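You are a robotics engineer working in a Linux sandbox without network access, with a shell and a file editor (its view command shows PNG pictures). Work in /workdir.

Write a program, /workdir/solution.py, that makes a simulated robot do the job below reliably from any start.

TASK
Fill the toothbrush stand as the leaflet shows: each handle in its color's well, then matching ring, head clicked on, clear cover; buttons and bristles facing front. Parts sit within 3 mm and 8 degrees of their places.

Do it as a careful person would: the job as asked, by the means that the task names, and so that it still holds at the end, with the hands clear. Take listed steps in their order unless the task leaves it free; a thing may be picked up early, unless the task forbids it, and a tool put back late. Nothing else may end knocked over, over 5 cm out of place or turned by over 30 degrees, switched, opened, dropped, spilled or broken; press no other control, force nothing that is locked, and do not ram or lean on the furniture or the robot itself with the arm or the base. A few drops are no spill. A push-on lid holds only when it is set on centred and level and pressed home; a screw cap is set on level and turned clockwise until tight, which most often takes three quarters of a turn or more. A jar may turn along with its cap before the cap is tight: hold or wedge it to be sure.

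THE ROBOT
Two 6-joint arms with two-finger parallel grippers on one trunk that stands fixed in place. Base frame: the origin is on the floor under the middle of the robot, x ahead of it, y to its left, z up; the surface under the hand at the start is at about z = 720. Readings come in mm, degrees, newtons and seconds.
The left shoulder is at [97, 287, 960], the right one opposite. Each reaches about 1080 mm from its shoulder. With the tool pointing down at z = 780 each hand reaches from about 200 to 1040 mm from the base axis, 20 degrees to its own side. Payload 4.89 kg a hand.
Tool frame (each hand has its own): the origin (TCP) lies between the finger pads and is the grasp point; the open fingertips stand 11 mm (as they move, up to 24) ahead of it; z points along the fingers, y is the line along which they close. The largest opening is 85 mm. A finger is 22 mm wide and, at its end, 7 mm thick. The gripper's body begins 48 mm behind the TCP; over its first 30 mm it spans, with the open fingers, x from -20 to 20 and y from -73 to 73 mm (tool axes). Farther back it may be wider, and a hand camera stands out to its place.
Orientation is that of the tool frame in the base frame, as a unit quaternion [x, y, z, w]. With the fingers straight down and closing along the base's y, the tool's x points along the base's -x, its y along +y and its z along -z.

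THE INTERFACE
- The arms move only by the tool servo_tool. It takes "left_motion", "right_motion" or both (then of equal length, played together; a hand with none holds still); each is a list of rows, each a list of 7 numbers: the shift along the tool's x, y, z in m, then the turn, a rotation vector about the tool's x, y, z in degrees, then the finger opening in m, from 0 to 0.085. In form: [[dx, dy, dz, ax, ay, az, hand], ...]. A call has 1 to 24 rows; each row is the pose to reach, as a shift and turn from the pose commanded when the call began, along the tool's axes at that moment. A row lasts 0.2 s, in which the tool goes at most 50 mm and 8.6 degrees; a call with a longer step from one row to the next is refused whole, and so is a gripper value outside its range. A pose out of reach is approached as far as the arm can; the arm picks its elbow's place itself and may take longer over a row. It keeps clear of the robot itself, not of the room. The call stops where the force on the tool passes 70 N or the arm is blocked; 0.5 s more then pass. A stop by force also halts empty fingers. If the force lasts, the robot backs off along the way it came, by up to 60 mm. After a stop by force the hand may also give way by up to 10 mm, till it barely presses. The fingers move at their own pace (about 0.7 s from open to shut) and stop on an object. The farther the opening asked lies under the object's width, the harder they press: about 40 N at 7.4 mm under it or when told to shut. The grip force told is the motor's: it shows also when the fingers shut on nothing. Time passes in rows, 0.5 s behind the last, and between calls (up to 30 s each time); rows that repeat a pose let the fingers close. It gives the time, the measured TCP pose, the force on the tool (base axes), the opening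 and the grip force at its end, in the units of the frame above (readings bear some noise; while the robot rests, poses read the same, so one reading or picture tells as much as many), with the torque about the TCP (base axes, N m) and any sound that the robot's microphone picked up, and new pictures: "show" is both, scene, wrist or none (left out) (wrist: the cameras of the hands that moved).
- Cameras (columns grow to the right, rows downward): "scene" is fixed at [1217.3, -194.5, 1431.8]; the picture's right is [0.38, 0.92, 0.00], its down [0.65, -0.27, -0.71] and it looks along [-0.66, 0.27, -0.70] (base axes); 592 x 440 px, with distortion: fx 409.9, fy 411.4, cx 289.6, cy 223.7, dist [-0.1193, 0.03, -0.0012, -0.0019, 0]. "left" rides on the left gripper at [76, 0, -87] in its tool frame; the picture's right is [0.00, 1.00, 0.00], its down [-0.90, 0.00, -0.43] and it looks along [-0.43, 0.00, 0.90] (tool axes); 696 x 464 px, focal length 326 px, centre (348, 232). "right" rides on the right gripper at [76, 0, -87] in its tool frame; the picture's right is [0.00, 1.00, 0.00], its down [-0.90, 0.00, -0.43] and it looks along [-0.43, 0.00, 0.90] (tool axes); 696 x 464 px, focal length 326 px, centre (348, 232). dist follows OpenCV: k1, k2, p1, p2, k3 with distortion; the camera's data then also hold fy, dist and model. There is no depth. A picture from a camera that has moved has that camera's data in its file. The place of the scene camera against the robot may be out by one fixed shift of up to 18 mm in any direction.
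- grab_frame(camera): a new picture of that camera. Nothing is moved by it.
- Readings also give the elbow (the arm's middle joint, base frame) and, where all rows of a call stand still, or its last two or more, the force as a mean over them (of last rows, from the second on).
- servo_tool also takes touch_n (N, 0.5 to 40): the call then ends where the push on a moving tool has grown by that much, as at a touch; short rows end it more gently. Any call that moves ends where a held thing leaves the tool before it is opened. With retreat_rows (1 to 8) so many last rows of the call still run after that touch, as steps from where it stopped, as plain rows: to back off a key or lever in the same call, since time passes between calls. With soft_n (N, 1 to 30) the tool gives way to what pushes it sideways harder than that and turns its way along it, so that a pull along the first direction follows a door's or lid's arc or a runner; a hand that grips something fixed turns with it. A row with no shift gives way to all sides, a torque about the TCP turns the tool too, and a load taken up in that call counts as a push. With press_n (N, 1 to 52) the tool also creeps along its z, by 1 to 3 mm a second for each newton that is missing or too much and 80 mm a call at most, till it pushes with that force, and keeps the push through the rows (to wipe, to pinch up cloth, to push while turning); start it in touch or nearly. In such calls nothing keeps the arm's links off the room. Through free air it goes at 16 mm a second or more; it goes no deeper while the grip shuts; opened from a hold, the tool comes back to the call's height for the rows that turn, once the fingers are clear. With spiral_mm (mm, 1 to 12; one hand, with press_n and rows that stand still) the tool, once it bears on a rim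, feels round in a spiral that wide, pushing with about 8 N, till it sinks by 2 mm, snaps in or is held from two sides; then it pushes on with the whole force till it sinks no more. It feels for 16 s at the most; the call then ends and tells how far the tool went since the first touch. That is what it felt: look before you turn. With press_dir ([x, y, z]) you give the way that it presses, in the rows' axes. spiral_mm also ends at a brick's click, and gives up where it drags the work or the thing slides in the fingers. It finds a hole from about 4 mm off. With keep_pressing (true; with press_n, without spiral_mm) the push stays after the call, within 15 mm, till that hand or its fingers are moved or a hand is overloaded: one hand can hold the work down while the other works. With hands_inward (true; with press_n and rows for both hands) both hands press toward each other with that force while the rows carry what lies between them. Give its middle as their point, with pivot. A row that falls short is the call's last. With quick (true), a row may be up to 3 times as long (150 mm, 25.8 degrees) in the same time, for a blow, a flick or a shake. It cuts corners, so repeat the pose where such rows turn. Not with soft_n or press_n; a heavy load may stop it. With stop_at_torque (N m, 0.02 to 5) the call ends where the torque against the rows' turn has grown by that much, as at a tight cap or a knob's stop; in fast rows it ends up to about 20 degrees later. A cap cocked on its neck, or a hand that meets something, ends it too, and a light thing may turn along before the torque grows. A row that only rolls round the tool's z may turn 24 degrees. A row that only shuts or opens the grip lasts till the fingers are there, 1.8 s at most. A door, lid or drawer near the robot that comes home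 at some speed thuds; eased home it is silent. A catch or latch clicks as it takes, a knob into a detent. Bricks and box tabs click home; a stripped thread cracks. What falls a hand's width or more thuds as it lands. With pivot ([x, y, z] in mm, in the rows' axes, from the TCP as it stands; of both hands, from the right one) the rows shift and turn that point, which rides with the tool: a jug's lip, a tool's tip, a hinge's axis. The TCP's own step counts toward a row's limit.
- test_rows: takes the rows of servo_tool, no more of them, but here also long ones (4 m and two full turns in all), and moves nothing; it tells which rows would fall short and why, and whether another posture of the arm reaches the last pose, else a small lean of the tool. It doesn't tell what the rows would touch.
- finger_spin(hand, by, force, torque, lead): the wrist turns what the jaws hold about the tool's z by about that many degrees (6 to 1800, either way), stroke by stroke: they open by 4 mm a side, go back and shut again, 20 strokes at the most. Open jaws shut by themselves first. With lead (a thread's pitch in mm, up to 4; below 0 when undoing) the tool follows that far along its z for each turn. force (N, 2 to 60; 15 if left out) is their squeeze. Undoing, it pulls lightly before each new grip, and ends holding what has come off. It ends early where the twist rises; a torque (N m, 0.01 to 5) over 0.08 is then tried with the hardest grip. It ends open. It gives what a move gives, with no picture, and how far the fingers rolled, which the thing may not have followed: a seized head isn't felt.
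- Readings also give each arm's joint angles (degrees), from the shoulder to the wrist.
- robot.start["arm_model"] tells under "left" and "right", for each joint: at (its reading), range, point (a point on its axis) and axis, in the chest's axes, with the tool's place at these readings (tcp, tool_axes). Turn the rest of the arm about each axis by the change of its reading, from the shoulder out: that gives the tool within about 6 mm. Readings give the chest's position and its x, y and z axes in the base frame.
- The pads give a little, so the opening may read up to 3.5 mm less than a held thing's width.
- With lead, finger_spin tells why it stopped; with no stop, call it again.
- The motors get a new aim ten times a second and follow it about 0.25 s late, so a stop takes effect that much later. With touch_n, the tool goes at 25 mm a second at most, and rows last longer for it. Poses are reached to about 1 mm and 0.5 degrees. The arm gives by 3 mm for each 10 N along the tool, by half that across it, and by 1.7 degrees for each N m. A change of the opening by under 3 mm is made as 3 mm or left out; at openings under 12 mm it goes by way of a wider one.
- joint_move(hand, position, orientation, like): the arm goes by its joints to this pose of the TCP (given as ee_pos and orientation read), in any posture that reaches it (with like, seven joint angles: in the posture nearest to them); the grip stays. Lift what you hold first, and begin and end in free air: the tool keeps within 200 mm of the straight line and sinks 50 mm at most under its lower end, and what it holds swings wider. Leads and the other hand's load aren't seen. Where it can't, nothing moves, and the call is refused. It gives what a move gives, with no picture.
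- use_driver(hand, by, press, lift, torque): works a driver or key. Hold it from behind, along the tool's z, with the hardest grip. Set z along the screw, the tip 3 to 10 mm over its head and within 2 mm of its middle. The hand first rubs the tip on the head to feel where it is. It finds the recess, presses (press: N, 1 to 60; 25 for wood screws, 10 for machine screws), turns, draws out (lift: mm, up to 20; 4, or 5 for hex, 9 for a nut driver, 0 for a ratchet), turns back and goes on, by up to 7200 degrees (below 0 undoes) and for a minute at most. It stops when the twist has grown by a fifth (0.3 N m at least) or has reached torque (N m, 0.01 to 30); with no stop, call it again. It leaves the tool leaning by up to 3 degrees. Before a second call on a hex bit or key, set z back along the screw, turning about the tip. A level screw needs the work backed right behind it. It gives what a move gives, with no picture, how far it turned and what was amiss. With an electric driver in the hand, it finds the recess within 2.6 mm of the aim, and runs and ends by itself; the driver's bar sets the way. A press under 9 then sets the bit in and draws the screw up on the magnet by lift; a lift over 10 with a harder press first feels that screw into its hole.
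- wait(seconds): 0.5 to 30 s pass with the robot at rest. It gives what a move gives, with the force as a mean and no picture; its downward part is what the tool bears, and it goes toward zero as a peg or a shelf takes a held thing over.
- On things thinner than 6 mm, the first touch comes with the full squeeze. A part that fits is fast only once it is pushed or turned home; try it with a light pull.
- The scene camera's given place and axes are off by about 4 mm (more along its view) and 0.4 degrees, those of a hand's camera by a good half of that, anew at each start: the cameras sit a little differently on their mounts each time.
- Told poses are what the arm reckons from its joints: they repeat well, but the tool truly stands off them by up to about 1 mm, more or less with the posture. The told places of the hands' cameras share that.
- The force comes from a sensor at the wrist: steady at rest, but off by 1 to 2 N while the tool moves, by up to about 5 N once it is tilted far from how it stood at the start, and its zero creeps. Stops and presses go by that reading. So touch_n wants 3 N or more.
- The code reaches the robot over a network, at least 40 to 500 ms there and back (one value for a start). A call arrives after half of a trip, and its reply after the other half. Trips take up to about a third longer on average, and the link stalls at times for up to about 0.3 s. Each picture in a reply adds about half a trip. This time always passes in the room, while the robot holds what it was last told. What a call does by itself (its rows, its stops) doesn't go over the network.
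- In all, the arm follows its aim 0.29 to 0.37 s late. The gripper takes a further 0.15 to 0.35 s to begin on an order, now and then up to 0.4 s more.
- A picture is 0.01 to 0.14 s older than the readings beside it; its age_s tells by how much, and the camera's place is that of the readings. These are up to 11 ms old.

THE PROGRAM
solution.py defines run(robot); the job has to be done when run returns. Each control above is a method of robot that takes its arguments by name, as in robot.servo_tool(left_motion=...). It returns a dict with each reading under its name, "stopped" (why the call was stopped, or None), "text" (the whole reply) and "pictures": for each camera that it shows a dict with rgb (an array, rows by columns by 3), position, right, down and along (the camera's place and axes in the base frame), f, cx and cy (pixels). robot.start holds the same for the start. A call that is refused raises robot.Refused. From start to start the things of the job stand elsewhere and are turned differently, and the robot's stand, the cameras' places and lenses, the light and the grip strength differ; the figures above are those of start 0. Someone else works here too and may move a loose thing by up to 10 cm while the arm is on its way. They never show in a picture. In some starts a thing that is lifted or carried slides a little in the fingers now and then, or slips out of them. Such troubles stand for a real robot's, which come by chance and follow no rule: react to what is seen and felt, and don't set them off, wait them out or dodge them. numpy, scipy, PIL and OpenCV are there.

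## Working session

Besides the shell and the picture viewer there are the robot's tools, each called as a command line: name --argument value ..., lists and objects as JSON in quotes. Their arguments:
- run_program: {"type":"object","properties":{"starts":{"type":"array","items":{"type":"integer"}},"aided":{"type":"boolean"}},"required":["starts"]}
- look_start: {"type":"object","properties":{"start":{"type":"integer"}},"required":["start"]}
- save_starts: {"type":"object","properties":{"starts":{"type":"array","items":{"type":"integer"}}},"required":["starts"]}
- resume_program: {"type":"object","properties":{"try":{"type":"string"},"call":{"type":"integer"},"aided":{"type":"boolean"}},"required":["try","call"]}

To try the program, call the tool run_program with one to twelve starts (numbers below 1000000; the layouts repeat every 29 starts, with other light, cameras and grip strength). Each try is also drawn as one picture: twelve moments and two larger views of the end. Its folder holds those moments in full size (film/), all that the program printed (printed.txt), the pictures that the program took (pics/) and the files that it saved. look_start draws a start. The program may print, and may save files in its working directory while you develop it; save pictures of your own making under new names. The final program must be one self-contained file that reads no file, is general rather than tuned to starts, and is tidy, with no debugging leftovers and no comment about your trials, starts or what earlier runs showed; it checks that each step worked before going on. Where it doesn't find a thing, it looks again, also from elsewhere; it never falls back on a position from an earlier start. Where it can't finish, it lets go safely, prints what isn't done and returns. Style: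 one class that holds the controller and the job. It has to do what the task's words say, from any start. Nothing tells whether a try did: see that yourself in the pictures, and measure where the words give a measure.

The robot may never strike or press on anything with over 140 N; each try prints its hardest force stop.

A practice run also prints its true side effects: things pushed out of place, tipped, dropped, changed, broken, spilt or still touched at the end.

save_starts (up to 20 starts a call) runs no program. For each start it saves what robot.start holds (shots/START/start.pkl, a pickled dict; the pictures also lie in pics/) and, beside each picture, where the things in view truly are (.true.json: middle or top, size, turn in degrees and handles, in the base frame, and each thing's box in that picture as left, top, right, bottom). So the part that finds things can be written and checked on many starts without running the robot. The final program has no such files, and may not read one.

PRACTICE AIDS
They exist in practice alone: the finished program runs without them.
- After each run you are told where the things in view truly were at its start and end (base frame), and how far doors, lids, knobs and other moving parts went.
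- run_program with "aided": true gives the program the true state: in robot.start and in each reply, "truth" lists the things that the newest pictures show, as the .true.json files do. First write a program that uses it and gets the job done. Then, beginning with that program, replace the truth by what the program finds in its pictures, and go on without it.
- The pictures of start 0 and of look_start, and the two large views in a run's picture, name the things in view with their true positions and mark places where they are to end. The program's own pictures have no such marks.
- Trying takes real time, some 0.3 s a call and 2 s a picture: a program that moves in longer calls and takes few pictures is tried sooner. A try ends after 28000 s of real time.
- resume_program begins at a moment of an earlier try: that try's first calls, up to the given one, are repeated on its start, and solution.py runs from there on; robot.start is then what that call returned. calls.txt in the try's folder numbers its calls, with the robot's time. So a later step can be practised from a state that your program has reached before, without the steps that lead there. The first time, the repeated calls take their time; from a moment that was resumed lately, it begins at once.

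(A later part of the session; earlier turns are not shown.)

```bash
cd /workdir && ls && wc -l src/*.py && cat src/00_head.py src/10_geom.py
```

```text
__pycache__
build.sh
crop.py
dev
lg.sh
mk.sh
ml.sh
mont.py
pics
runs
shots
solution.py
src
start0
tab.py
   88 src/00_head.py
  228 src/10_geom.py
  214 src/20_views.py
  155 src/30_parts.py
  173 src/35_fit.py
   70 src/40_grips.py
  624 src/50_class.py
 1552 total
"""Fills the toothbrush stand: handles, name rings, brush heads and clear covers.

Lengths are in mm and angles in degrees. Every part is a body of revolution, given by the
middle of its foot, its axis (from foot to top) and, where it has one, its front.
"""
from itertools import product
from types import SimpleNamespace as Record

import cv2
import numpy as np
from scipy import ndimage
from scipy.spatial.transform import Rotation

UP = np.array([0.0, 0.0, 1.0])

# The robot: link lengths, and the least and greatest value of each joint that is used.
UPPER_ARM, FOREARM, WRIST_OFFSET, WRIST_LINK, TOOL_LENGTH = 425.0, 392.2, 133.7, 100.0, 242.0
INWARD = {"right": 1.0, "left": -1.0}
JOINT_LOW = np.array([-110.0, -60.0, 14.0, -60.0, 18.0, -168.0])
JOINT_HIGH = np.array([110.0, 105.0, 156.0, 88.0, 162.0, 168.0])
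CAMERA_PLACE = np.array([76.0, 0.0, -87.0])
MOUNTING_SLACK = (3, 3, 3, 0.3, 0.3, 0.3)

# The stand and its board. Heights count from the stand's top, places from its middle.
ROUGH_TABLE = 720.0
MAT, TABLE, WELL_FLOOR = -34.0, -46.0, -28.0
COLOURS = ("pink", "blue", "yellow", "green")
WELL_X = dict(zip(COLOURS, (-93.0, -31.0, 31.0, 93.0)))
BAND_RADIUS = 22.3
BOARD_MIDDLE, BOARD_HALF = np.array([0.0, -65.0]), np.array([320.0, 135.0])
CUPS = [(x, 5.0) for x in (-275.0, -200.0, 200.0, 275.0)]
PEGS = [(x, -80.0) for x in (-240.0, -170.0, 170.0, 240.0)]
PINS = [(x, -100.0) for x in (-90.0, -30.0, 30.0, 90.0)]
LEAFLET_WIDTH, LEAFLET_LENGTH, LEAFLET_LEAN = 420.0, 305.0, 30.0

# The parts as stacks of cylinders: from and to which height, and the radius.
SHAPES = {"handle": [(0, 115, 13.5), (115, 123, 5.5), (123, 141, 2.0)],
          "ring": [(0, 8, 10.25)],
          "head": [(0, 26, 6.85), (26, 50, 4.5), (50, 72, 7.5)],
          "cover": [(0, 86, 13.25)]}
# The length and radius of what shows each part's look, and the step of the search for it.
BODIES = {"handle": (115.0, 13.5), "ring": (8.0, 10.25), "head": (72.0, 5.5), "cover": (86.0, 13.25)}
VOXEL, LEAST_MATCH, FAIR = 6.0, 0.2, 0.3

# The outlines: convex pieces as circles (height, radius, shift toward the front), and a head's
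# paddle and bristles as ovals (back, front, half width, lower end, upper end).
PROFILES = {"handle": [[(0, 13.5, 0), (115, 13.5, 0)]],
            "ring": [[(0, 10.25, 0), (6.3, 10.25, 0), (8, 9.3, 0)]],
            "head": [[(0, 6.7, 0), (13, 6.85, 0), (25.5, 5.0, 0)], [(25.5, 5.0, 0), (49, 3.0, -3.3)]],
            "cover": [[(1, 13.25, 0), (82, 13.25, 0), (85, 12.4, 0)]]}
BRUSH = [(-6.7, -2.7, 5.6, 46.5, 72.0), (-2.7, 7.7, 4.5, 50.0, 69.5)]
PANEL_EDGE, MEAN_BORE = 31.0, 5.96

# The colours' directions in the plane of log(red/green) and log(yellow/blue).
HUES = {"pink": -5.0, "blue": -127.0, "yellow": 88.0, "green": 174.0}
PLAIN_TONES = ((90, 90, 90), (255, 255, 255))

# Pictures of the whole table: where the camera is, what it looks at and which way it faces.
SURVEY = [((-380, -20, 420), (-230, -20), 0), ((-190, -360, 420), (-170, -150), 90),
          ((190, -360, 420), (170, -150), 90), ((360, -60, 420), (230, -20), 180),
          ((170, 200, 420), (170, 60), -90), ((0, -30, 420), (0, 20), 0),
          ((-190, 230, 420), (-170, 60), -90)]
TRAVEL_GAP = 22.0

# How each kind of part is handled, in the order of the leaflet.
#   seat: height of its foot over the well's floor      entry: height over the seat where it meets its place
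#   snags: heights over the seat at which it may get stuck
#   drop: height over the seat from which it may slide home by itself
#   width, squeeze: its width and the opening asked     lift: height of the way to and from it
#   spots, depths, shifts: where along it the pads grip, how far they reach past it and sit aside
#   askew: for a part with a front, the cost of pads turned 0, 15 ... 90 degrees from its sides
#   eye: height looked at    sights: angles from the front and from the vertical of its close pictures
NAMED, FRONTED = ("handle", "ring"), ("handle", "head")
KINDS = {
    "handle": Record(seat=0.0, entry=28.0, snags=(), drop=2.5, width=27.0, squeeze=15.0, lift=75.0,
                     spots=(101, 85), depths=(14, 7), shifts=(0,), askew=(0, 3, 6, 9, 150, 150, 150),
                     eye=80.0, sights=((-35, 48), (35, 48))),
    "ring": Record(seat=115.0, entry=26.0, snags=(7,), drop=10.0, width=20.5, squeeze=15.0, lift=55.0,
                   spots=(4,), depths=(2.5, 0), shifts=(0, -7.5, 7.5), askew=None,
                   eye=4.0, sights=((-45, 22), (45, 52))),
    "head": Record(seat=123.0, entry=18.0, snags=(6, 12), drop=15.0, width=13.7, squeeze=0.0, lift=85.0,
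                   spots=(12, 16), depths=(6, 2), shifts=(0, -6, 6), askew=(0, 3, 10, 60, 60, 45, 35),
                   eye=50.0, sights=((-40, 22), (40, 35))),
    "cover": Record(seat=115.0, entry=80.0, snags=(8,), drop=2.5, width=26.5, squeeze=23.5, lift=60.0,
                    spots=(66, 50, 35, 20), depths=(15, 7), shifts=(0,), askew=None,
                    eye=43.0, sights=((-45, 40), (45, 40)))}
WRONG_TURN_COST, REST_COST, CHANGE_OF_HAND_COST = 300.0, 90.0, 30.0
CLOSE_ENOUGH, TRUE_ENOUGH = 2.5, 4.5

# ---------------------------------------------------------------- geometry

def unit(v):
    v = np.asarray(v, float)
    return v / np.maximum(np.linalg.norm(v, axis=-1, keepdims=True), 1e-9)


def dot(a, b):
    return np.sum(a * b, axis=-1)


def level(heading):
    """The horizontal unit vector with this heading."""
    a = np.radians(heading)
    return np.stack([np.cos(a), np.sin(a), np.zeros_like(a)], -1)


def heading_of(v):
    return np.degrees(np.arctan2(v[..., 1], v[..., 0]))


def wrap(angle):
    return (angle + 180.0) % 360.0 - 180.0


def angle_between(a, b):
    return np.degrees(np.arccos(np.clip(dot(unit(a), unit(b)), -1, 1)))


def turn(vector):
    """The rotation matrix of a rotation vector."""
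    return Rotation.from_rotvec(vector, degrees=True).as_matrix()


def turn_between(start, end):
    """The rotation vector from one orientation to another, in the axes of the first."""
    return Rotation.from_matrix(start.T @ end).as_rotvec(degrees=True)


def frame_of(axis, front=None):
    """Axes whose z is this axis and whose x lies toward front."""
    if front is None:
        front = np.array([1.0, 0.0, 0.0]) if abs(axis[2]) > 0.7 else UP
    side = unit(np.cross(axis, front))
    return np.stack([np.cross(side, axis), side, axis], -1)


def pointing(heading, tilt=0.0):
    """The tool pointing down, leant toward a heading, with its camera on the trailing side."""
    ahead, t = level(heading), np.radians(tilt)
    return frame_of(np.sin(t) * ahead - np.cos(t) * UP, -np.cos(t) * ahead - np.sin(t) * UP)


def carried(part, position, axes):
    """The part, given in a frame with this position and these axes, as seen from outside it."""
    return Record(kind=part.kind, colour=part.colour, foot=position + axes @ part.foot,
                  axes=axes @ part.axes)


def tilt_of(part):
    return angle_between(part.axes[:, 2], UP)


def rod(start, axis, length, radius):
    return Record(middle=start + axis * length / 2, axes=frame_of(axis),
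                  half=np.array([radius, radius, length / 2]), round=True)


def box(middle, axes, half):
    return Record(middle=np.asarray(middle, float), axes=axes, half=np.asarray(half, float),
                  round=False)


def distance_to(solid, points):
    local = np.abs((points - solid.middle) @ solid.axes)
    if solid.round:
        local = np.stack([np.hypot(local[..., 0], local[..., 1]), local[..., 2]], -1)
    over = local - solid.half[-local.shape[-1]:]
    return np.linalg.norm(np.maximum(over, 0), axis=-1) + np.minimum(over.max(-1), 0)


def least_gap(centres, radii, solids, enough):
    """For each set of balls, how far it stays from the solids, up to what is enough."""
    gaps = np.full(len(centres), float(enough))
    low = (centres - radii[:, None]).min(1) - enough
    high = (centres + radii[:, None]).max(1) + enough
    for solid in solids:
        extent = np.abs(solid.axes) @ solid.half
        near = ((low < solid.middle + extent) & (high > solid.middle - extent)).all(1)
        if near.any():
            gaps[near] = np.minimum(gaps[near], (distance_to(solid, centres[near]) - radii).min(1))
    return gaps


# ---------------------------------------------------------------- the robot's shape

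def arm_chain(base, inward, joints):
    """Elbow, the three wrist points and the tool's pose for rows of joint values.

    The values: the arm's heading, shoulder, elbow, the wrist's rise, its swing and its roll.
    """
    _, shoulder, bend, rise, swing, roll = np.radians(joints).T[..., None]
    ahead, left = level(joints[:, 0]), level(joints[:, 0] + 90)
    elbow = base + UPPER_ARM * (np.sin(shoulder) * ahead + np.cos(shoulder) * UP)
    first = elbow + FOREARM * (np.sin(shoulder + bend) * ahead + np.cos(shoulder + bend) * UP)
    second = first + inward * WRIST_OFFSET * left
    link = np.cos(rise) * ahead + np.sin(rise) * UP
    third = second + WRIST_LINK * link
    z = np.cos(swing) * left + np.sin(swing) * np.cross(left, link)
    x = -np.cos(roll) * link + np.sin(roll) * np.cross(z, link)
    return Record(elbow=elbow, first=first, second=second, third=third, left=left, link=link,
                  position=third + TOOL_LENGTH * z, axes=np.stack([x, np.cross(z, x), z], -1))


def arm_joints(base, inward, positions, axes):
    """Joint values for rows of tool poses; they are out of range where a pose is out of reach."""
    x, z = axes[..., 0], axes[..., 2]
    third = positions - TOOL_LENGTH * z - base
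    with np.errstate(invalid="ignore"):
        out = np.hypot(third[:, 0], third[:, 1])
        heading = heading_of(third) - inward * np.degrees(np.arcsin(WRIST_OFFSET / out))
        ahead, left = level(heading), level(heading + 90)
        link = unit(np.cross(z, left))
        first = third - WRIST_LINK * link
        far, high = dot(first, ahead), first[:, 2]
        bend = np.arccos(np.minimum((far ** 2 + high ** 2 - UPPER_ARM ** 2 - FOREARM ** 2)
                                    / (2 * UPPER_ARM * FOREARM), 1))
    shoulder = np.arctan2(far, high) - np.arctan2(FOREARM * np.sin(bend),
                                                  UPPER_ARM + FOREARM * np.cos(bend))
    rise = np.arctan2(link[:, 2], dot(link, ahead))
    swing = np.arccos(np.clip(dot(z, left), -1, 1))
    roll = np.arctan2(dot(x, np.cross(z, link)), -dot(x, link))
    return np.column_stack([heading, np.degrees([shoulder, bend, rise, swing, roll]).T])


def fingertip(opening):
    """How far the fingertips stand ahead of the TCP."""
    return np.sqrt(57.1 ** 2 - (opening / 2 - 4.9) ** 2) - 32.0


def hand_balls(opening, held=None):
    """The hand and what it holds as balls in the tool frame: x, y, z, radius, safety margin."""
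    tip, pad = fingertip(opening), opening / 2
    swing = np.radians(41.2) - np.arcsin((pad - 4.9) / 57.1)
    knuckle = (30.6 + 31.5 * np.cos(swing) + 3.8 * np.sin(swing),
               -83.5 + 31.5 * np.sin(swing) - 3.8 * np.cos(swing))
    links = [((pad + 1, tip - 1), (pad + 6, tip - 1), 2, (-10, -3.5, 3.5, 10), 1, 0.5),
             ((pad + 3.5, tip - 3.5), (pad + 3.5, tip - 34), 6, (-7.5, 0, 7.5), 3.5, 0.5),
             ((pad + 7, tip - 9), (pad + 7, tip - 36), 4, (-3, 3), 4.5, 0.5),
             ((pad + 9, tip - 44), (pad + 16, tip - 49), 2, (-7, 7), 7, 1.5),
             ((pad + 24.5, tip - 50), knuckle, 6, (-10.5, 0, 10.5), 6.5, 1.5),
             ((pad + 7.8, tip - 52), (12.7, -77), 3, (-13, 13), 6, 1.5),
             ((8, -65), (28, -80), 3, (0,), 14, 1.5),
             ((45, -80), (45, -80), 1, (0,), 13, 3),
             ((24, -112), (24, -112), 1, (-12, 12), 13, 4)]
    balls = [(x, side * y, z, radius, margin)
             for start, end, count, across, radius, margin in links
             for y, z in np.linspace(start, end, count) for x in across for side in (-1, 1)]
    balls += [(0, 0, z, 41, 4) for z in (-135, -170, -205)]
    balls += [(82, 0, -104, 23, 4), (50, 0, -116, 12, 4), (24, 0, -112, 14, 4),
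              (-42, 0, -100, 25, 4)]
    for low, high, radius in SHAPES[held.kind] if held else ():
        balls += [(*held.foot + along * held.axes[:, 2], radius, 1)
                  for along in np.linspace(low + min(radius, 4), high - 4, int(high - low) // 9 + 1)]
    return np.array(balls, float)


def arm_balls(chain, inward):
    """Centres and radii (with their margin) of balls along the forearm and the wrist."""
    z, inner = chain.axes[..., 2], inward * chain.left
    centres = [chain.elbow + t * (chain.first - chain.elbow) for t in np.linspace(0, 0.85, 7)]
    centres += [chain.first + s * inner for s in (-25, 25, 75)]
    centres += [chain.second + s * chain.link for s in (-25, 15, 55)]
    centres += [chain.third + s * z for s in (-25, 10)]
    return np.stack(centres, 1), np.array([75, 66, 60, 58, 58, 58, 58] + [57] * 8, float)


def in_range(joints, slack=0.0):
    return ((joints > JOINT_LOW - slack) & (joints < JOINT_HIGH + slack)).all(-1)


def clearance(hand, joints, balls, solids, enough):
    """For rows of joint values, the gap that hand and arm keep; minus infinity out of range."""
    gaps = np.full(len(joints), -np.inf)
    usable = in_range(joints)
    if usable.any():
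        chain = arm_chain(hand.base, hand.inward, joints[usable])
        centres = chain.position[:, None] + balls[:, :3] @ chain.axes.transpose(0, 2, 1)
        arm, thickness = arm_balls(chain, hand.inward)
        camera = chain.position + chain.axes @ (82, 0, -104)
        own = np.linalg.norm(arm[:, :10] - camera[:, None], axis=-1) - thickness[:10] - 30
        gaps[usable] = np.minimum.reduce([
            least_gap(centres, balls[:, 3] + balls[:, 4], solids, enough),
            least_gap(arm, thickness, solids, enough), np.where(own.min(1) > 0, enough, -1)])
    return gaps


def joint_path(hand, corners):
    """Joint values along straight legs, so close that the tool goes half a row between them."""
    path = [corners[0][None]]
    for start, end in zip(corners, corners[1:]):
        chain = arm_chain(hand.base, hand.inward, np.linspace(start, end, 13))
        shift = np.linalg.norm(np.diff(chain.position, axis=0), axis=1).max()
        spin = max(np.linalg.norm(turn_between(a, b)) for a, b in zip(chain.axes, chain.axes[1:]))
        count = int(12 * max(shift / 18, spin / 3.5)) + 1
        path.append(np.linspace(start, end, count + 1)[1:])
    return np.vstack(path)


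# ---------------------------------------------------------------- the things' shapes

def solids_of(*parts):
    return [rod(part.foot + low * part.axes[:, 2], part.axes[:, 2], high - low, radius)
            for part in parts for low, high, radius in SHAPES[part.kind]]


def board_solids(stand):
    """The table, the board, the stand, and the board's cups, pegs and pins."""
    def place(x, y, z):
        return stand.origin + stand.axes @ (x, y, z)

    return ([box(place(0, 0, TABLE - 50), stand.axes, (900, 900, 50)),
             box(place(*BOARD_MIDDLE, MAT - 20), stand.axes, (*BOARD_HALF, 20)),
             box(place(0, 0, -30), stand.axes, (134, 34, 30))]
            + [rod(place(x, y, MAT - 10), UP, 26, 19.5) for x, y in CUPS]
            + [rod(place(x, y, MAT), UP, 12, 10.5) for x, y in PEGS]
            + [rod(place(x, y, MAT), UP, 18, 2) for x, y in PINS])
```

```bash
cd /workdir && sed -n 1,420p src/50_class.py
```

```text
# ---------------------------------------------------------------- the controller and the job

class StandFiller:
    """Finds the stand and the parts with the cameras and puts the parts together."""

    def __init__(self, robot):
        self.robot = robot
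        self.state = dict(robot.start)
        self.hands = [
            Record(name=name, inward=INWARD[name], opening=85.0, error=np.zeros(6),
                   base=np.add(self.state["chest position"], model["point"][0]),
                   tones=PLAIN_TONES, stand=None)
            for name, model in self.state["arm_model"].items()]
        self.hand = self.hands[0]
        self.held = None
        self.stand = None
        self.leaflet = None
        self.loose = []
        self.stacks = {colour: [] for colour in COLOURS}
        self.snapped = False
        self.clicked = set()
        self.surveys = 0

    # ------------------------------------------------------------ moving

    def reading(self, name, hand=None):
        return np.array(self.state[f"{(hand or self.hand).name}_{name}"], float)

    def pose(self, hand=None):
        return (self.reading("ee_pos", hand),
                Rotation.from_quat(self.reading("orientation", hand)).as_matrix())

    def joints(self, hand):
        position, axes = self.pose(hand)
        return arm_joints(hand.base, hand.inward, position[None], axes[None])[0]

    def play(self, rows, **options):
        """Plays rows of shifts and turns; False if a touch or a block stopped them."""
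        rows = [[*np.divide(row[:3], 1000), *row[3:], self.hand.opening / 1000] for row in rows]
        reply = self.robot.servo_tool(**{f"{self.hand.name}_motion": np.array(rows).tolist()}, **options)
        self.state.update(reply)
        self.snapped |= "snap" in str(reply.get("heard"))
        return not reply["stopped"]

    def follow(self, positions, axes, **options):
        """Takes the tool through these poses; False if it was stopped on the way."""
        poses = list(zip(positions, axes))
        while poses:
            here, frame = self.pose()
            rows = []
            for position, orientation in poses[:24]:
                spin = turn_between(frame, orientation)
                if rows and np.linalg.norm(spin) > 120:
                    break
                rows.append([*(position - here) @ frame, *spin])
            del poses[:len(rows)]
            if not self.play(rows, **options):
                return False
        return True

    def move(self, position, axes=None, step=25.0, **options):
        """A straight move of the tool."""
        here, frame = self.pose()
        spin = np.zeros(3) if axes is None else turn_between(frame, axes)
        count = int(max(np.linalg.norm(position - here) / step, np.linalg.norm(spin) / 6)) + 1
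        shares = np.minimum(np.arange(1, count + 2) / count, 1)[:, None]
        return self.follow(here + shares * (position - here), frame @ turn(shares * spin), **options)

    def rise(self, height, **options):
        return self.move(self.pose()[0] + height * UP, **options)

    def settle(self, position, axes, within=0.35):
        """Moves to a pose in free air and corrects what the arm misses it by."""
        for _ in range(4):
            here, frame = self.pose()
            if (np.linalg.norm(here - position) < within
                    and np.linalg.norm(turn_between(frame, axes)) < 0.8 * within):
                break
            if not self.move(position, axes):
                return False
        return np.linalg.norm(self.pose()[0] - position) < 2 + within

    def set_fingers(self, opening):
        """Opens or shuts the fingers and tells their width."""
        self.hand.opening = float(opening)
        self.play([[0.0] * 6] * 2)
        return float(self.reading("grip_width"))

    # ------------------------------------------------------------ keeping clear

    def furniture(self):
        """The robot's trunk, the table and the board."""
        solids = [box((10, 0, 750), np.eye(3), (140, 565, 50))]
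        solids += [rod(hand.base - 160 * UP, UP, 230, 80) for hand in self.hands]
        return solids + (board_solids(self.stand) if self.stand else [])

    def parts(self, but=None):
        """The parts that are known and not in the hand."""
        return [part for part in sum(self.stacks.values(), self.loose) if part is not but]

    def fixtures(self):
        return board_solids(self.stand) + ([self.leaflet] if self.leaflet else [])

    def things(self, but=None):
        """The board with what stands on and round it, as solids."""
        return self.fixtures() + solids_of(*self.parts(but))

    def obstacles(self):
        """All that the working hand has to keep clear of, the other arm included."""
        other = self.hands[self.hand is self.hands[0]]
        chain = arm_chain(other.base, other.inward, self.joints(other)[None])
        spine = [other.base, chain.elbow[0], chain.first[0], chain.second[0], chain.third[0],
                 chain.position[0]]
        solids = [rod(a - 60 * unit(b - a), unit(b - a), np.linalg.norm(b - a) + 120, radius)
                  for a, b, radius in zip(spine, spine[1:], (210, 85, 70, 70, 110))]
        solids += self.furniture() + solids_of(*self.parts())
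        if self.leaflet:
            return solids + [self.leaflet]
        if self.stand:
            return solids + [box(self.on_stand(0, 370, 0), self.stand.axes, (900, 220, 225)),
                             box(self.on_stand(0, 0, 0), self.stand.axes, (900, 900, 110))]
        return solids + [box((700, 0, ROUGH_TABLE), np.eye(3), (900, 1500, 275))]

    def route(self, goal):
        """Joint values that lead to the goal clear of everything, lifting the arm as needed."""
        start, goal = np.clip([self.joints(self.hand), goal], JOINT_LOW + 0.1, JOINT_HIGH - 0.1)
        balls, solids = hand_balls(self.hand.opening, self.held), self.obstacles()
        raising = np.array([0.0, -1, 0, 0, 0, 0])
        best, least = None, 0.0
        for first, last in sorted(product((0, 4, 9, 15, 24, 36), repeat=2), key=sum):
            path = joint_path(self.hand, [start, start + first * raising, goal + last * raising, goal])
            gaps, steps = clearance(self.hand, path, balls, solids, TRAVEL_GAP), np.arange(len(path))
            gaps[steps <= first] += max(1 - gaps[0], 0)
            wanted = np.minimum(gaps[0] + 1.5 * steps, gaps[-1] + 1.5 * steps[::-1])
            spare = (gaps / np.clip(wanted, 0.1, TRAVEL_GAP))[1:].min()
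            if spare > least:
                best, least = path, spare
            if spare > 0.95:
                break
        return best

    def travel(self, position, axes, within=1.5):
        """Takes the tool to a pose by a clear way; False if there is none."""
        hand = self.hand
        goal = arm_joints(hand.base, hand.inward, position[None], axes[None])[0]
        path = self.route(goal) if in_range(goal, 5) else None
        if path is None:
            return False
        chain = arm_chain(hand.base, hand.inward, np.vstack([path[2::2], goal, goal]))
        return self.follow(chain.position, chain.axes) and self.settle(position, axes, within)

    def park(self):
        """Lifts the working hand and swings it aside from the stand."""
        hand = self.hand
        toward = heading_of(self.stand.origin - hand.base) if self.stand else hand.inward * 35
        heading = np.clip(toward - hand.inward * 65, -70, 70)
        return self.travel(hand.base + 480 * level(heading) + 200 * UP, pointing(heading), 8)

    def work_with(self, hand):
        if hand is not self.hand:
            self.park()
            self.hand, self.stand = hand, hand.stand or self.stand

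    # ------------------------------------------------------------ looking

    def on_stand(self, x, y, z):
        return self.stand.origin + self.stand.axes @ (x, y, z)

    def look(self):
        """A new picture of the working hand's camera, with the fingers masked out."""
        hand = self.hand
        view = view_of(self.robot.grab_frame(camera=hand.name)["pictures"][hand.name], hand.tones)
        remount(view, hand.error)
        view.tool = self.pose()
        hide_hand(view, self.reading("grip_width"))
        return view

    def look_from(self, eye, target, heading=None, subject=None):
        """A picture of the target from as near to the eye point as the arm gets, or None."""
        hand, wanted = self.hand, unit(eye - target)
        sides = [wanted] + [unit(level(around) * np.tan(np.radians(lean)) + UP)
                            for lean in range(5, 70, 10) for around in range(0, 360, 15)]
        side, scale, roll = np.array(list(product(range(len(sides)), (1, 1.25, 1.6), range(0, 360, 20)))).T
        rays = target + np.array(sides)[:, None] * np.arange(30, 200, 12.0)[:, None]
        screens = solids_of(*self.beside(subject)) if subject else []
        screened = least_gap(rays, np.zeros(rays.shape[1]), screens, 18)[side.astype(int)] < 18
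        sides = np.array(sides)[side.astype(int)]
        axes = frame_of(-sides, -level(roll)) @ turn((0, 14, 0))
        positions = target + sides * np.linalg.norm(eye - target) * scale[:, None] - axes @ CAMERA_PLACE
        joints = arm_joints(hand.base, hand.inward, positions, axes)
        costs = angle_between(sides, wanted) + 50 * (scale - 1) + 45 * screened + (
            0.04 * abs(joints - self.joints(hand)).sum(1) if heading is None else 0.2 * abs(wrap(roll - heading)))
        usable = np.flatnonzero(in_range(joints) & (axes[:, 2, 2] < -0.6))
        balls, solids = hand_balls(hand.opening, self.held), self.obstacles()
        for batch in np.array_split(usable[np.argsort(costs[usable])], len(usable) // 100 + 1)[:20]:
            for index in batch[clearance(hand, joints[batch], balls, solids, 15) >= 15][:1]:
                if self.travel(positions[index], axes[index], 8):
                    return self.look()
        return None

    def find_stand(self):
        """Finds the stand roughly: in the first pictures, else in new ones from elsewhere."""
        views = [view_of(picture) for picture in self.state["pictures"].values()]
        stand = spot_stand(views, 0.13)
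        for self.hand in self.hands:
            self.move(self.pose()[0] * (1, 1, 0) + (ROUGH_TABLE + 380) * UP)
        for swing, hand in product((0, 35, -35), self.hands):
            if stand is None:
                self.work_with(hand)
                heading = hand.inward * (15 + swing)
                target = hand.base + 650 * level(heading) - 200 * UP
                view = self.look_from(target - 200 * level(heading) + 480 * UP, target, heading)
                stand = view and spot_stand([view], 0.09)
        self.stand = stand
        return stand is not None

    def over_stand(self, height):
        """Joint values that point the tool at the stand from this far, as upright as may be; or None."""
        hand = self.hand
        axes = np.array([pointing(heading_of(self.stand.origin - hand.base), tilt) for tilt in range(0, 50, 5)])
        joints = arm_joints(hand.base, hand.inward, self.stand.origin - height * axes[..., 2], axes)
        return next(iter(joints[in_range(joints) & (joints[:, 2] > 25)]), None)

    def feel_stand(self):
        """The height of the stand's top where the fingertips touch it, or None."""
        joints = self.over_stand(150)
        chain = arm_chain(self.hand.base, self.hand.inward, joints[None])
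        start, axes = chain.position[0], chain.axes[0]
        self.set_fingers(14)
        if not self.travel(start, axes):
            return None
        corners = np.array(list(product((-11, 11), (-14, 14), [fingertip(14)]))) @ axes.T
        touching = self.stand.origin - corners[np.argmin(corners[:, 2])] * UP - corners.mean(0) * (1, 1, 0)
        felt = self.move(touching + 15 * UP, touch_n=8) and not self.move(touching - 8 * UP, step=2, touch_n=4)
        position, axes = self.pose()
        self.move(start)
        self.set_fingers(85)
        return position[2] + corners[:, 2].min() if felt else None

    def calibrate(self):
        """Fits the working hand's camera, and the stand as that hand has it, to pictures between
        which only the wrist rolls, and to a touch."""
        hand, views = self.hand, []
        for height, rolls in ((270, (-120, 0, 120)), (150, (120, 0, -120))):
            joints = self.over_stand(height)
            for roll in rolls if joints is not None else ():
                chain = arm_chain(hand.base, hand.inward, np.r_[joints[:5], roll][None])
                if self.travel(chain.position[0], chain.axes[0], 8):
                    views.append(self.look())
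        stand = spot_stand(views, 0.06)
        if not stand or len(views) < 4:
            return
        hand.tones = tones_of(views, stand)
        for view in views:
            balance(view, hand.tones)
        stand = fit_stand(views, stand, (20, 20, 20, 10), MOUNTING_SLACK)
        if stand:
            self.stand = stand
            height = self.feel_stand()
            if height:
                stand.origin[2] = height
                stand = fit_stand(views, stand, (5, 5, 0, 2), MOUNTING_SLACK) or stand
            self.stand, hand.stand, hand.error = stand, stand, stand.error

    def track_stand(self, views):
        """If the stand has been shifted, shifts what is known of it and of the parts in it."""
        old, slack = self.hand.stand, (10, 10, 0, 3)
        new = fit_stand(views, old, slack)
        if not new:
            new = spot_stand(views, 0.06)
            new = new and fit_stand(views, Record(origin=np.r_[new.origin[:2], old.origin[2]], axes=new.axes), slack)
        if new and max(np.linalg.norm(new.origin - old.origin), 2 * angle_between(new.axes[0], old.axes[0])) > 2.5:
            axes = new.axes @ old.axes.T
            shift = new.origin - axes @ old.origin
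            for stand in [hand.stand for hand in self.hands if hand.stand]:
                stand.origin, stand.axes = shift + axes @ stand.origin, axes @ stand.axes
            for stack in self.stacks.values():
                stack[:] = [carried(part, shift, axes) for part in stack]

    def survey(self):
        """Looks at the whole table, from other sides each time, and finds the parts not yet seated."""
        swing = (0, 70, -70, 180)[self.surveys % 4]
        self.surveys += 1
        self.set_fingers(85)
        views = []
        for eye, aim, heading in SURVEY:
            target = self.on_stand(*aim, MAT)
            views.append(self.look_from(target + turn(swing * UP) @ (self.on_stand(*eye) - target), target,
                                        heading_of(self.stand.axes[:, 0]) + heading + swing))
        views = [view for view in views if view]
        if views:
            self.track_stand(views)
            self.leaflet = find_leaflet(views, self.stand) or self.leaflet
            wanted = [(kind, colour if kind in NAMED else None)
                      for kind in ("handle", "cover", "head", "ring") for colour in COLOURS
                      if all(part.kind != kind for part in self.stacks[colour])]
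            self.loose = []
            self.loose = find_parts(views, self.stand, wanted, self.parts(), self.fixtures())

    def close_views(self, part):
        """Two near pictures of a part."""
        kind = KINDS[part.kind]
        target = part.foot + kind.eye * part.axes[:, 2]
        facing = self.hand.base - target
        if 10 < tilt_of(part) < 170:
            facing = part.axes[:, 2] * np.copysign(1, part.axes[2, 2])
        elif part.kind in FRONTED:
            facing = part.axes[:, 0] if part.kind == "handle" else -self.stand.axes[:, 1]
        distance = 165 + BODIES[part.kind][0] / 3
        views = [self.look_from(target + distance * unit(
            level(heading_of(facing) + around) * np.tan(np.radians(lean)) + UP), target, subject=part)
            for around, lean in kind.sights]
        return [view for view in views if view]

    def well_at(self, part):
        """The colour of the well in or over which the part is, or None."""
        return next((colour for colour, x in WELL_X.items()
                     if np.linalg.norm((self.on_stand(x, 0, 0) - part.foot)[:2]) < 10), None)

    def beside(self, part):
        """The known parts other than this one and those that it sits on."""
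        well = self.well_at(part)
        return [other for other in self.parts(but=part) if not well or self.well_at(other) != well]

    def measure(self, part):
        """Goes near a part and notes its exact pose; False if it isn't about there."""
        seated, views = bool(self.well_at(part)), []
        for _ in range(2):
            views += self.close_views(part)
            if not views:
                return False
            guesses = [raised(part, height) for height in (0, *KINDS[part.kind].snags * seated)]
            if not seated:
                spots = part.foot + part.axes[:, 2] * BODIES[part.kind][0] / 2 + [
                    (x, y, 0) for x, y in product(range(-21, 22, 7), repeat=2)]
                guesses += [body if body.axes[:, 2] @ part.axes[:, 2] > -0.5 else end_for_end(body)
                            for body in bodies_near(views, self.stand, part.kind, part.colour, spots,
                                                    self.things(but=part))]
            found, share = best_fit(views, guesses, seated, self.beside(part), board_solids(self.stand))
            if share < FAIR:
                return False
            well_seen = part.kind != "handle" or angle_between(found.axes[:, 0], part.axes[:, 0]) < 35
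            part.foot, part.axes = found.foot, found.axes
            if well_seen:
                break
        return True

    # ------------------------------------------------------------ taking and setting down

    def seat_for(self, kind, well):
        """Where a part of this kind belongs: in the well, or on the handle that stands in it."""
        stack, seat = self.stacks[well], KINDS[kind].seat
        foot = self.on_stand(WELL_X[well], 0, WELL_FLOOR + seat)
        if stack:
            foot[:2] = (stack[0].foot + seat * stack[0].axes[:, 2])[:2]
        return Record(kind=kind, colour=well if kind in NAMED else None, well=well, foot=foot,
                      axes=self.stand.axes @ turn(-90 * UP), entry=KINDS[kind].entry, drop=KINDS[kind].drop)

    def rests_for(self, part):
        """Free places on the mat where the part can be stood or laid, to be taken with another grip."""
        length, radius, things = SHAPES[part.kind][-1][1], SHAPES[part.kind][0][2], self.things(but=part)[2:]
        places = grid_of(self.stand, np.arange(-270, 271, 15.0), np.arange(-150, -69, 10.0), MAT).reshape(-1, 3)
        merit = (least_gap(places[:, None] + 10 * UP, np.zeros(1), things, 55)
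                 - 0.04 * np.linalg.norm(places - (part.foot + self.stand.origin) / 2, axis=1))
        lying = turn((90 - tilt_of(part)) * level(heading_of(part.axes[:, 2]) + 90)) @ part.axes
        rests = []
        for _ in range(4):
            place = places[np.argmax(merit)]
            merit[np.linalg.norm(places - place, axis=1) < 90] = -np.inf
            poses = [(place + radius * UP - axes[:, 2] * length / 2, axes)
                     for axes in turn(np.arange(0, 360, 45)[:, None] * UP) @ lying]
            for foot, axes in [(place, np.eye(3))] + poses:
                spine = foot + np.linspace(0, length, 15)[:, None] * axes[:, 2]
                if (least_gap(spine[None], np.full(15, radius), things, 5)[0] >= 5
                        and np.ptp(support_under(self.stand, spine)) == 0):
                    rests.append(Record(kind=part.kind, colour=part.colour, well=None, foot=foot, axes=axes,
                                        entry=12.0, drop=3.5))
        return rests

    def plan(self, part, goal, worst=2 * WRONG_TURN_COST, placed=None):
        """The best grip of either hand that brings the part, as it is or as it will be placed, to
        the goal; None if none is cheaper than worst."""
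        fixed, loose, best = self.furniture(), [self.leaflet] if self.leaflet else [], None
        for other in self.parts(but=part):
            (fixed if goal.well and self.well_at(other) == goal.well else loose).extend(solids_of(other))
        for hand in sorted(self.hands, key=lambda hand: hand is not self.hand):
            extra = CHANGE_OF_HAND_COST * (hand is not self.hand)
            plan = hand.stand and best_plan(hand, placed or part, goal, fixed, loose, worst - extra)
            if plan:
                plan.cost += extra
                best, worst = plan, plan.cost
        return best

    def plan_for(self, part, seat):
        """The grip that brings the part to its seat, or else to a rest from which it gets there."""
        best = self.plan(part, seat)
        worst = 3 * WRONG_TURN_COST if best is None else best.cost - REST_COST
        for rest in self.rests_for(part):
            if worst < 2 * REST_COST and best:
                break
            first = self.plan(part, rest, worst - 50)
            second = first and self.plan(part, seat, worst - first.cost, first.goal)
            if second:
                best, worst = first, first.cost + second.cost
        return best

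    def holds(self, kind):
        kind = KINDS[kind]
        return (kind.width + kind.squeeze) / 2 < self.reading("grip_width") < kind.width + 3

    def hold_as(self, part):
        position, axes = self.pose()
        self.held = carried(part, -position @ axes, axes.T)

    def take(self, part, plan):
        """Grips the part and lifts it; False if it isn't where it was or isn't gripped."""
        kind = KINDS[part.kind]
        self.set_fingers(spread_for(part.kind))
```

```bash
cd /workdir && sed -n 420,630p src/50_class.py; cat src/40_grips.py
```

```text
        self.set_fingers(spread_for(part.kind))
        if not self.travel(part.foot + part.axes @ plan.position + kind.lift * UP, part.axes @ plan.axes):
            return False
        seen, share = fit_part([self.look()], part, (0.5, 0.05, 0.02, 0.1), self.beside(part),
                               board_solids(self.stand))
        if share < FAIR and not self.well_at(part) or np.linalg.norm(seen.foot - part.foot) > 3:
            return False
        position, axes = seen.foot + seen.axes @ plan.position, seen.axes @ plan.axes
        clear = self.move(position + 5 * UP, axes, touch_n=7) and self.settle(position + 5 * UP, axes)
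        if clear and not self.move(position, axes, touch_n=5):
            self.rise(1.5)
        if clear:
            self.set_fingers(kind.squeeze)
        if not (clear and self.holds(part.kind)):
            self.set_fingers(spread_for(part.kind))
            self.rise(kind.lift)
            return False
        self.hold_as(seen)
        self.held.foot[1] = 0.0
        self.held.axes = frame_of(unit(self.held.axes[:, 2] * (1, 0, 1)), self.held.axes[:, 0])
        self.loose = [other for other in self.loose if other is not part]
        self.rise(20, step=10)
        self.rise(max(kind.lift, bool(self.well_at(part)) * (kind.entry + 25)) - 20)
        return True

    def tool_for(self, goal):
        """The tool's pose that has the held part at the goal."""
        axes = goal.axes @ self.held.axes.T
        return goal.foot - axes @ self.held.foot, axes

    def push(self):
        return self.reading("contact_force")[2]

    def aim(self, goal):
        """From one picture over the goal: how the part sits in the fingers, and where its seat is."""
        view, held = self.look(), carried(self.held, *self.pose())
        if held.kind in ("handle", "cover"):
            held, share = fit_part([view], held, (0.4, 0.6, 0.3, 0.1), [], [])
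            if share > FAIR:
                self.hold_as(held)
        stack = self.stacks.get(goal.well)
        if stack:
            handle, share = fit_part([view], stack[0], (0.5, 0.05, 0.02, 0.1), self.parts(but=stack[0]) + [held],
                                     board_solids(self.stand))
            if share > FAIR:
                stack[0] = handle
                goal.foot = self.seat_for(goal.kind, goal.well).foot
        elif goal.well:
            stand = fit_stand([view], self.stand, (1, 1, 0, 0.1))
            if stand:
                goal.foot = stand.origin + stand.axes @ (WELL_X[goal.well], 0, WELL_FLOOR)

    def height_at(self, goal):
        """How high over the goal the held part is."""
        return self.pose()[0][2] - self.tool_for(goal)[0][2]

    def lower(self, goal, bottom):
        """Lowers the held part till it touches; on a rim it feels round for the way in."""
        position, axes = self.tool_for(goal)
        over = position + (goal.entry + 6) * UP
        if not (self.move(over, axes, touch_n=7) and self.settle(over, axes)):
            return
        self.move(position + bottom * UP, axes, step=5, touch_n=9 if goal.kind == "handle" else 5)
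        if goal.well and goal.drop < self.height_at(goal) < goal.entry + 4:
            self.play([[0.0] * 6] * 2, press_n=8, spiral_mm=6, press_dir=(-UP @ axes).tolist())
            self.ease()

    def nudge(self, height):
        self.play([[*(height * UP) @ self.pose()[1], 0, 0, 0]] * 2)

    def ease(self):
        for _ in range(8):
            if self.push() > 5:
                self.nudge(self.push() / 3)

    def click(self, goal):
        """Presses the held head down its shaft till it snaps."""
        for _ in range(16):
            if self.snapped or self.push() > 55 or self.height_at(goal) < -8:
                break
            self.nudge(-3 if self.push() < 40 else -1.5)
        self.ease()
        if self.snapped:
            self.clicked.add(goal.well)

    def put(self, goal, true=True):
        """Carries the held part to the goal and leaves it there; False if it doesn't get there.

        A head is pressed home only if it is turned true; else it is left loose on its shaft.
        """
        position, axes = self.tool_for(goal)
        if not self.travel(position + (goal.entry + 25) * UP, axes):
            return False
        on_shaft, self.snapped = goal.kind == "head" and goal.well, False
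        for _ in range(3):
            if not self.holds(goal.kind):
                break
            self.aim(goal)
            self.lower(goal, goal.drop - 2 if on_shaft and not true else -4)
            if self.height_at(goal) < goal.drop and self.holds(goal.kind):
                if on_shaft and true:
                    self.click(goal)
                self.let_go(goal, goal.entry + 25)
                return True
            self.rise(goal.entry + 25 - self.height_at(goal))
        return False

    def let_go(self, place, lift):
        """Opens the fingers and lifts them clear; the part is then a loose one at this place."""
        self.set_fingers(KINDS[place.kind].width + 7)
        self.held = None
        self.loose.append(raised(place, 0))
        self.rise(max(lift, KINDS[place.kind].lift))

    def set_aside(self):
        """Stands the held part on a free place, or else leaves it on what lies under it."""
        spins = turn(np.arange(0, 360, 15.0)[:, None] * UP)
        positions, axes = spins @ (-self.held.foot @ self.held.axes), spins @ self.held.axes.T
        for rest in self.rests_for(carried(self.held, *self.pose())):
            costs = way_costs(self.hand, rest, positions, axes, setting_steps(rest), self.furniture(),
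                              self.things()[2:])
            rest.axes = rest.axes @ spins[np.argmin(costs)]
            if np.isfinite(costs.min()) and self.holds(rest.kind) and self.put(rest):
                return True
        if not self.holds(self.held.kind):
            return False
        self.rise(self.on_stand(0, 0, TABLE)[2] - self.pose()[0][2], touch_n=4)
        self.let_go(carried(self.held, *self.pose()), 100)
        return True

    def carry(self, part, plan):
        """Takes the part to the plan's goal, or aside if it won't go there. Gives the part as it
        is left, or None if it has slipped from the fingers."""
        if not self.take(part, plan):
            return part
        if self.put(plan.goal, plan.true) or self.set_aside():
            return self.loose[-1]
        self.held = None
        return None

    # ------------------------------------------------------------ the job

    def sits_right(self, part, seat):
        """Whether a measured part is on its seat, upright, and facing front if it has a front."""
        off = part.foot - seat.foot
        turned_by = angle_between(part.axes[:, 0], seat.axes[:, 0]) * (part.kind in FRONTED)
        return (np.linalg.norm(off[:2]) < CLOSE_ENOUGH and abs(off[2]) < CLOSE_ENOUGH + 1
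                and max(tilt_of(part), turned_by) < TRUE_ENOUGH)

    def choose(self, seat, shunned):
        """The nearest loose part for a seat, other than at the shunned places; or None."""
        fitting = [part for part in self.loose if (part.kind, part.colour) == (seat.kind, seat.colour)
                   and all(np.linalg.norm(part.foot - place) > 20 for place in shunned)]
        return min(fitting, key=lambda part: np.linalg.norm((part.foot - seat.foot)[:2]), default=None)

    def fill(self, kind, well):
        """Gets a part of this kind onto its seat at this well, and sees that it sits right."""
        part, shunned, searches = None, [], 0
        for _ in range(14):
            seat = self.seat_for(kind, well)
            part = part or self.choose(seat, shunned)
            if part is None or not self.measure(part):
                part, searches = None, searches + 1
                if searches > 4:
                    break
                self.survey()
            elif self.sits_right(part, seat) or kind == "head" and well in self.clicked:
                self.loose = [other for other in self.loose if other is not part]
                self.stacks[well].append(part)
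                break
            else:
                plan = self.plan_for(part, seat)
                if plan is None:
                    shunned.append(part.foot)
                    part = None
                elif plan.hand is not self.hand:
                    self.work_with(plan.hand)
                else:
                    part = self.carry(part, plan)
                    if part is None:
                        self.survey()

    def run(self):
        if self.find_stand():
            for hand in sorted(self.hands, key=lambda hand: -np.linalg.norm(self.on_stand(0, -100, 0) - hand.base)):
                self.work_with(hand)
                self.calibrate()
        ready = [hand for hand in self.hands if hand.stand]
        if not ready:
            print("Nothing is done: the stand was not found.")
            return
        self.work_with(self.hand if self.hand.stand else ready[0])
        self.survey()
        for (count, kind), well in product(enumerate(KINDS), 2 * COLOURS):
            if len(self.stacks[well]) == count:
                self.fill(kind, well)
        self.park()
        for well, stack in self.stacks.items():
            for count, kind in enumerate(KINDS):
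                if count >= len(stack) or not self.sits_right(stack[count], self.seat_for(kind, well)):
                    print(f"Not done: the {kind} at the {well} well.")


def run(robot):
    StandFiller(robot).run()


# ---------------------------------------------------------------- choosing a grip

def spread_for(kind):
    """The opening with which the fingers go round a part."""
    return KINDS[kind].width + 15


def setting_steps(goal):
    """The heights and openings that the hand goes through when it sets a part at this goal."""
    width, top = KINDS[goal.kind].width, goal.entry + 25
    low = 0.7 * goal.drop * (goal.kind == "ring")
    return [(low, width, False), (top, width, False)] + [(low + top * share, width + 7, True)
                                                         for share in (0, 0.25, 0.6)]


def way_costs(hand, part, positions, axes, steps, fixed, loose):
    """What speaks against each grip, given in the part's frame, on the upright way to the part.

    steps are heights over the grip, each with the opening there and whether the part is clear
    of the fingers. A grip that is out of reach or meets something costs infinitely much.
    """
    positions, axes = part.foot + positions @ part.axes.T, part.axes @ axes
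    lean = angle_between(axes[..., 2], -UP)
    costs, room = np.where(lean < 63, 0.3 * lean + 0.006 * lean ** 2, np.inf), np.full(len(axes), 12.0)
    for height, opening, apart in steps:
        alive = np.flatnonzero(np.isfinite(costs))
        if len(alive) == 0:
            break
        joints = arm_joints(hand.base, hand.inward, positions[alive] + height * UP, axes[alive])
        balls = hand_balls(opening)
        room[alive] = np.minimum(room[alive], clearance(hand, joints, balls, loose, 12))
        gaps = clearance(hand, joints, balls, fixed + (solids_of(part) if apart else []), 0)
        costs[alive] += np.where((gaps < 0) | (room[alive] < 0), np.inf, 0.005 * abs(joints[:, 5]))
    return costs + 0.3 * (12 - np.maximum(room, 0)) ** 2


def best_plan(hand, part, goal, fixed, loose, worst):
    """The cheapest way for the hand to take the part and set it at the goal; None if none is
    cheaper than worst. The goal is turned about its axis if it is free to, or has to be."""
    kind, best = KINDS[part.kind], None
    slanted = [each.axes[2] for each in (part, goal) if abs(each.axes[2, 2]) < 0.98]
    headings = np.arange(0, 360, 15.0) + (heading_of(slanted[0]) if slanted else 0.0)
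    turn_costs = np.zeros((len(headings), len(headings)))
    if part.kind in FRONTED:
        askew = np.interp(90 - abs(abs(wrap(headings)) - 90), np.arange(0, 91, 15), kind.askew)
        turn_costs += (askew + 12 * (abs(wrap(headings)) < 90))[:, None]
        turn_costs += WRONG_TURN_COST * bool(goal.well or tilt_of(goal) > 45) * (1 - np.eye(len(headings)))
    spread, tip = spread_for(part.kind), fingertip(kind.width)
    taking = [(0, kind.width, False)] + [(kind.lift * share, spread, True) for share in (1, 0, 0.2, 0.5)]
    for (a, spot), (b, depth), shift in product(enumerate(kind.spots), enumerate(kind.depths), kind.shifts):
        for tilt in sorted(np.arange(-180, 180, 7.5), key=lambda t: abs(abs(t) - tilt_of(goal))):
            base = 10 * a + 12 * b + 1.5 * abs(shift)
            least = [abs(abs(tilt) - tilt_of(each)) for each in (part, goal)]
            if max(least) > 62 or base + sum(0.3 * t + 0.006 * t * t for t in least) > worst:
                continue
            axes = pointing(headings, tilt)
            positions = spot * UP + axes @ (shift, 0, depth - tip)
            takes = way_costs(hand, part, positions, axes, taking, fixed, loose)
            if takes.min() + base > worst:
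                continue
            sets = way_costs(hand, goal, positions, axes, setting_steps(goal), fixed, loose)
            costs = base + takes[:, None] + sets + turn_costs
            i, j = np.unravel_index(np.argmin(costs), costs.shape)
            if costs[i, j] < worst:
                worst = costs[i, j]
                best = Record(hand=hand, goal=turned(goal, headings[j] - headings[i]), cost=worst,
                              position=positions[i], axes=axes[i], true=i == j)
    return best
```

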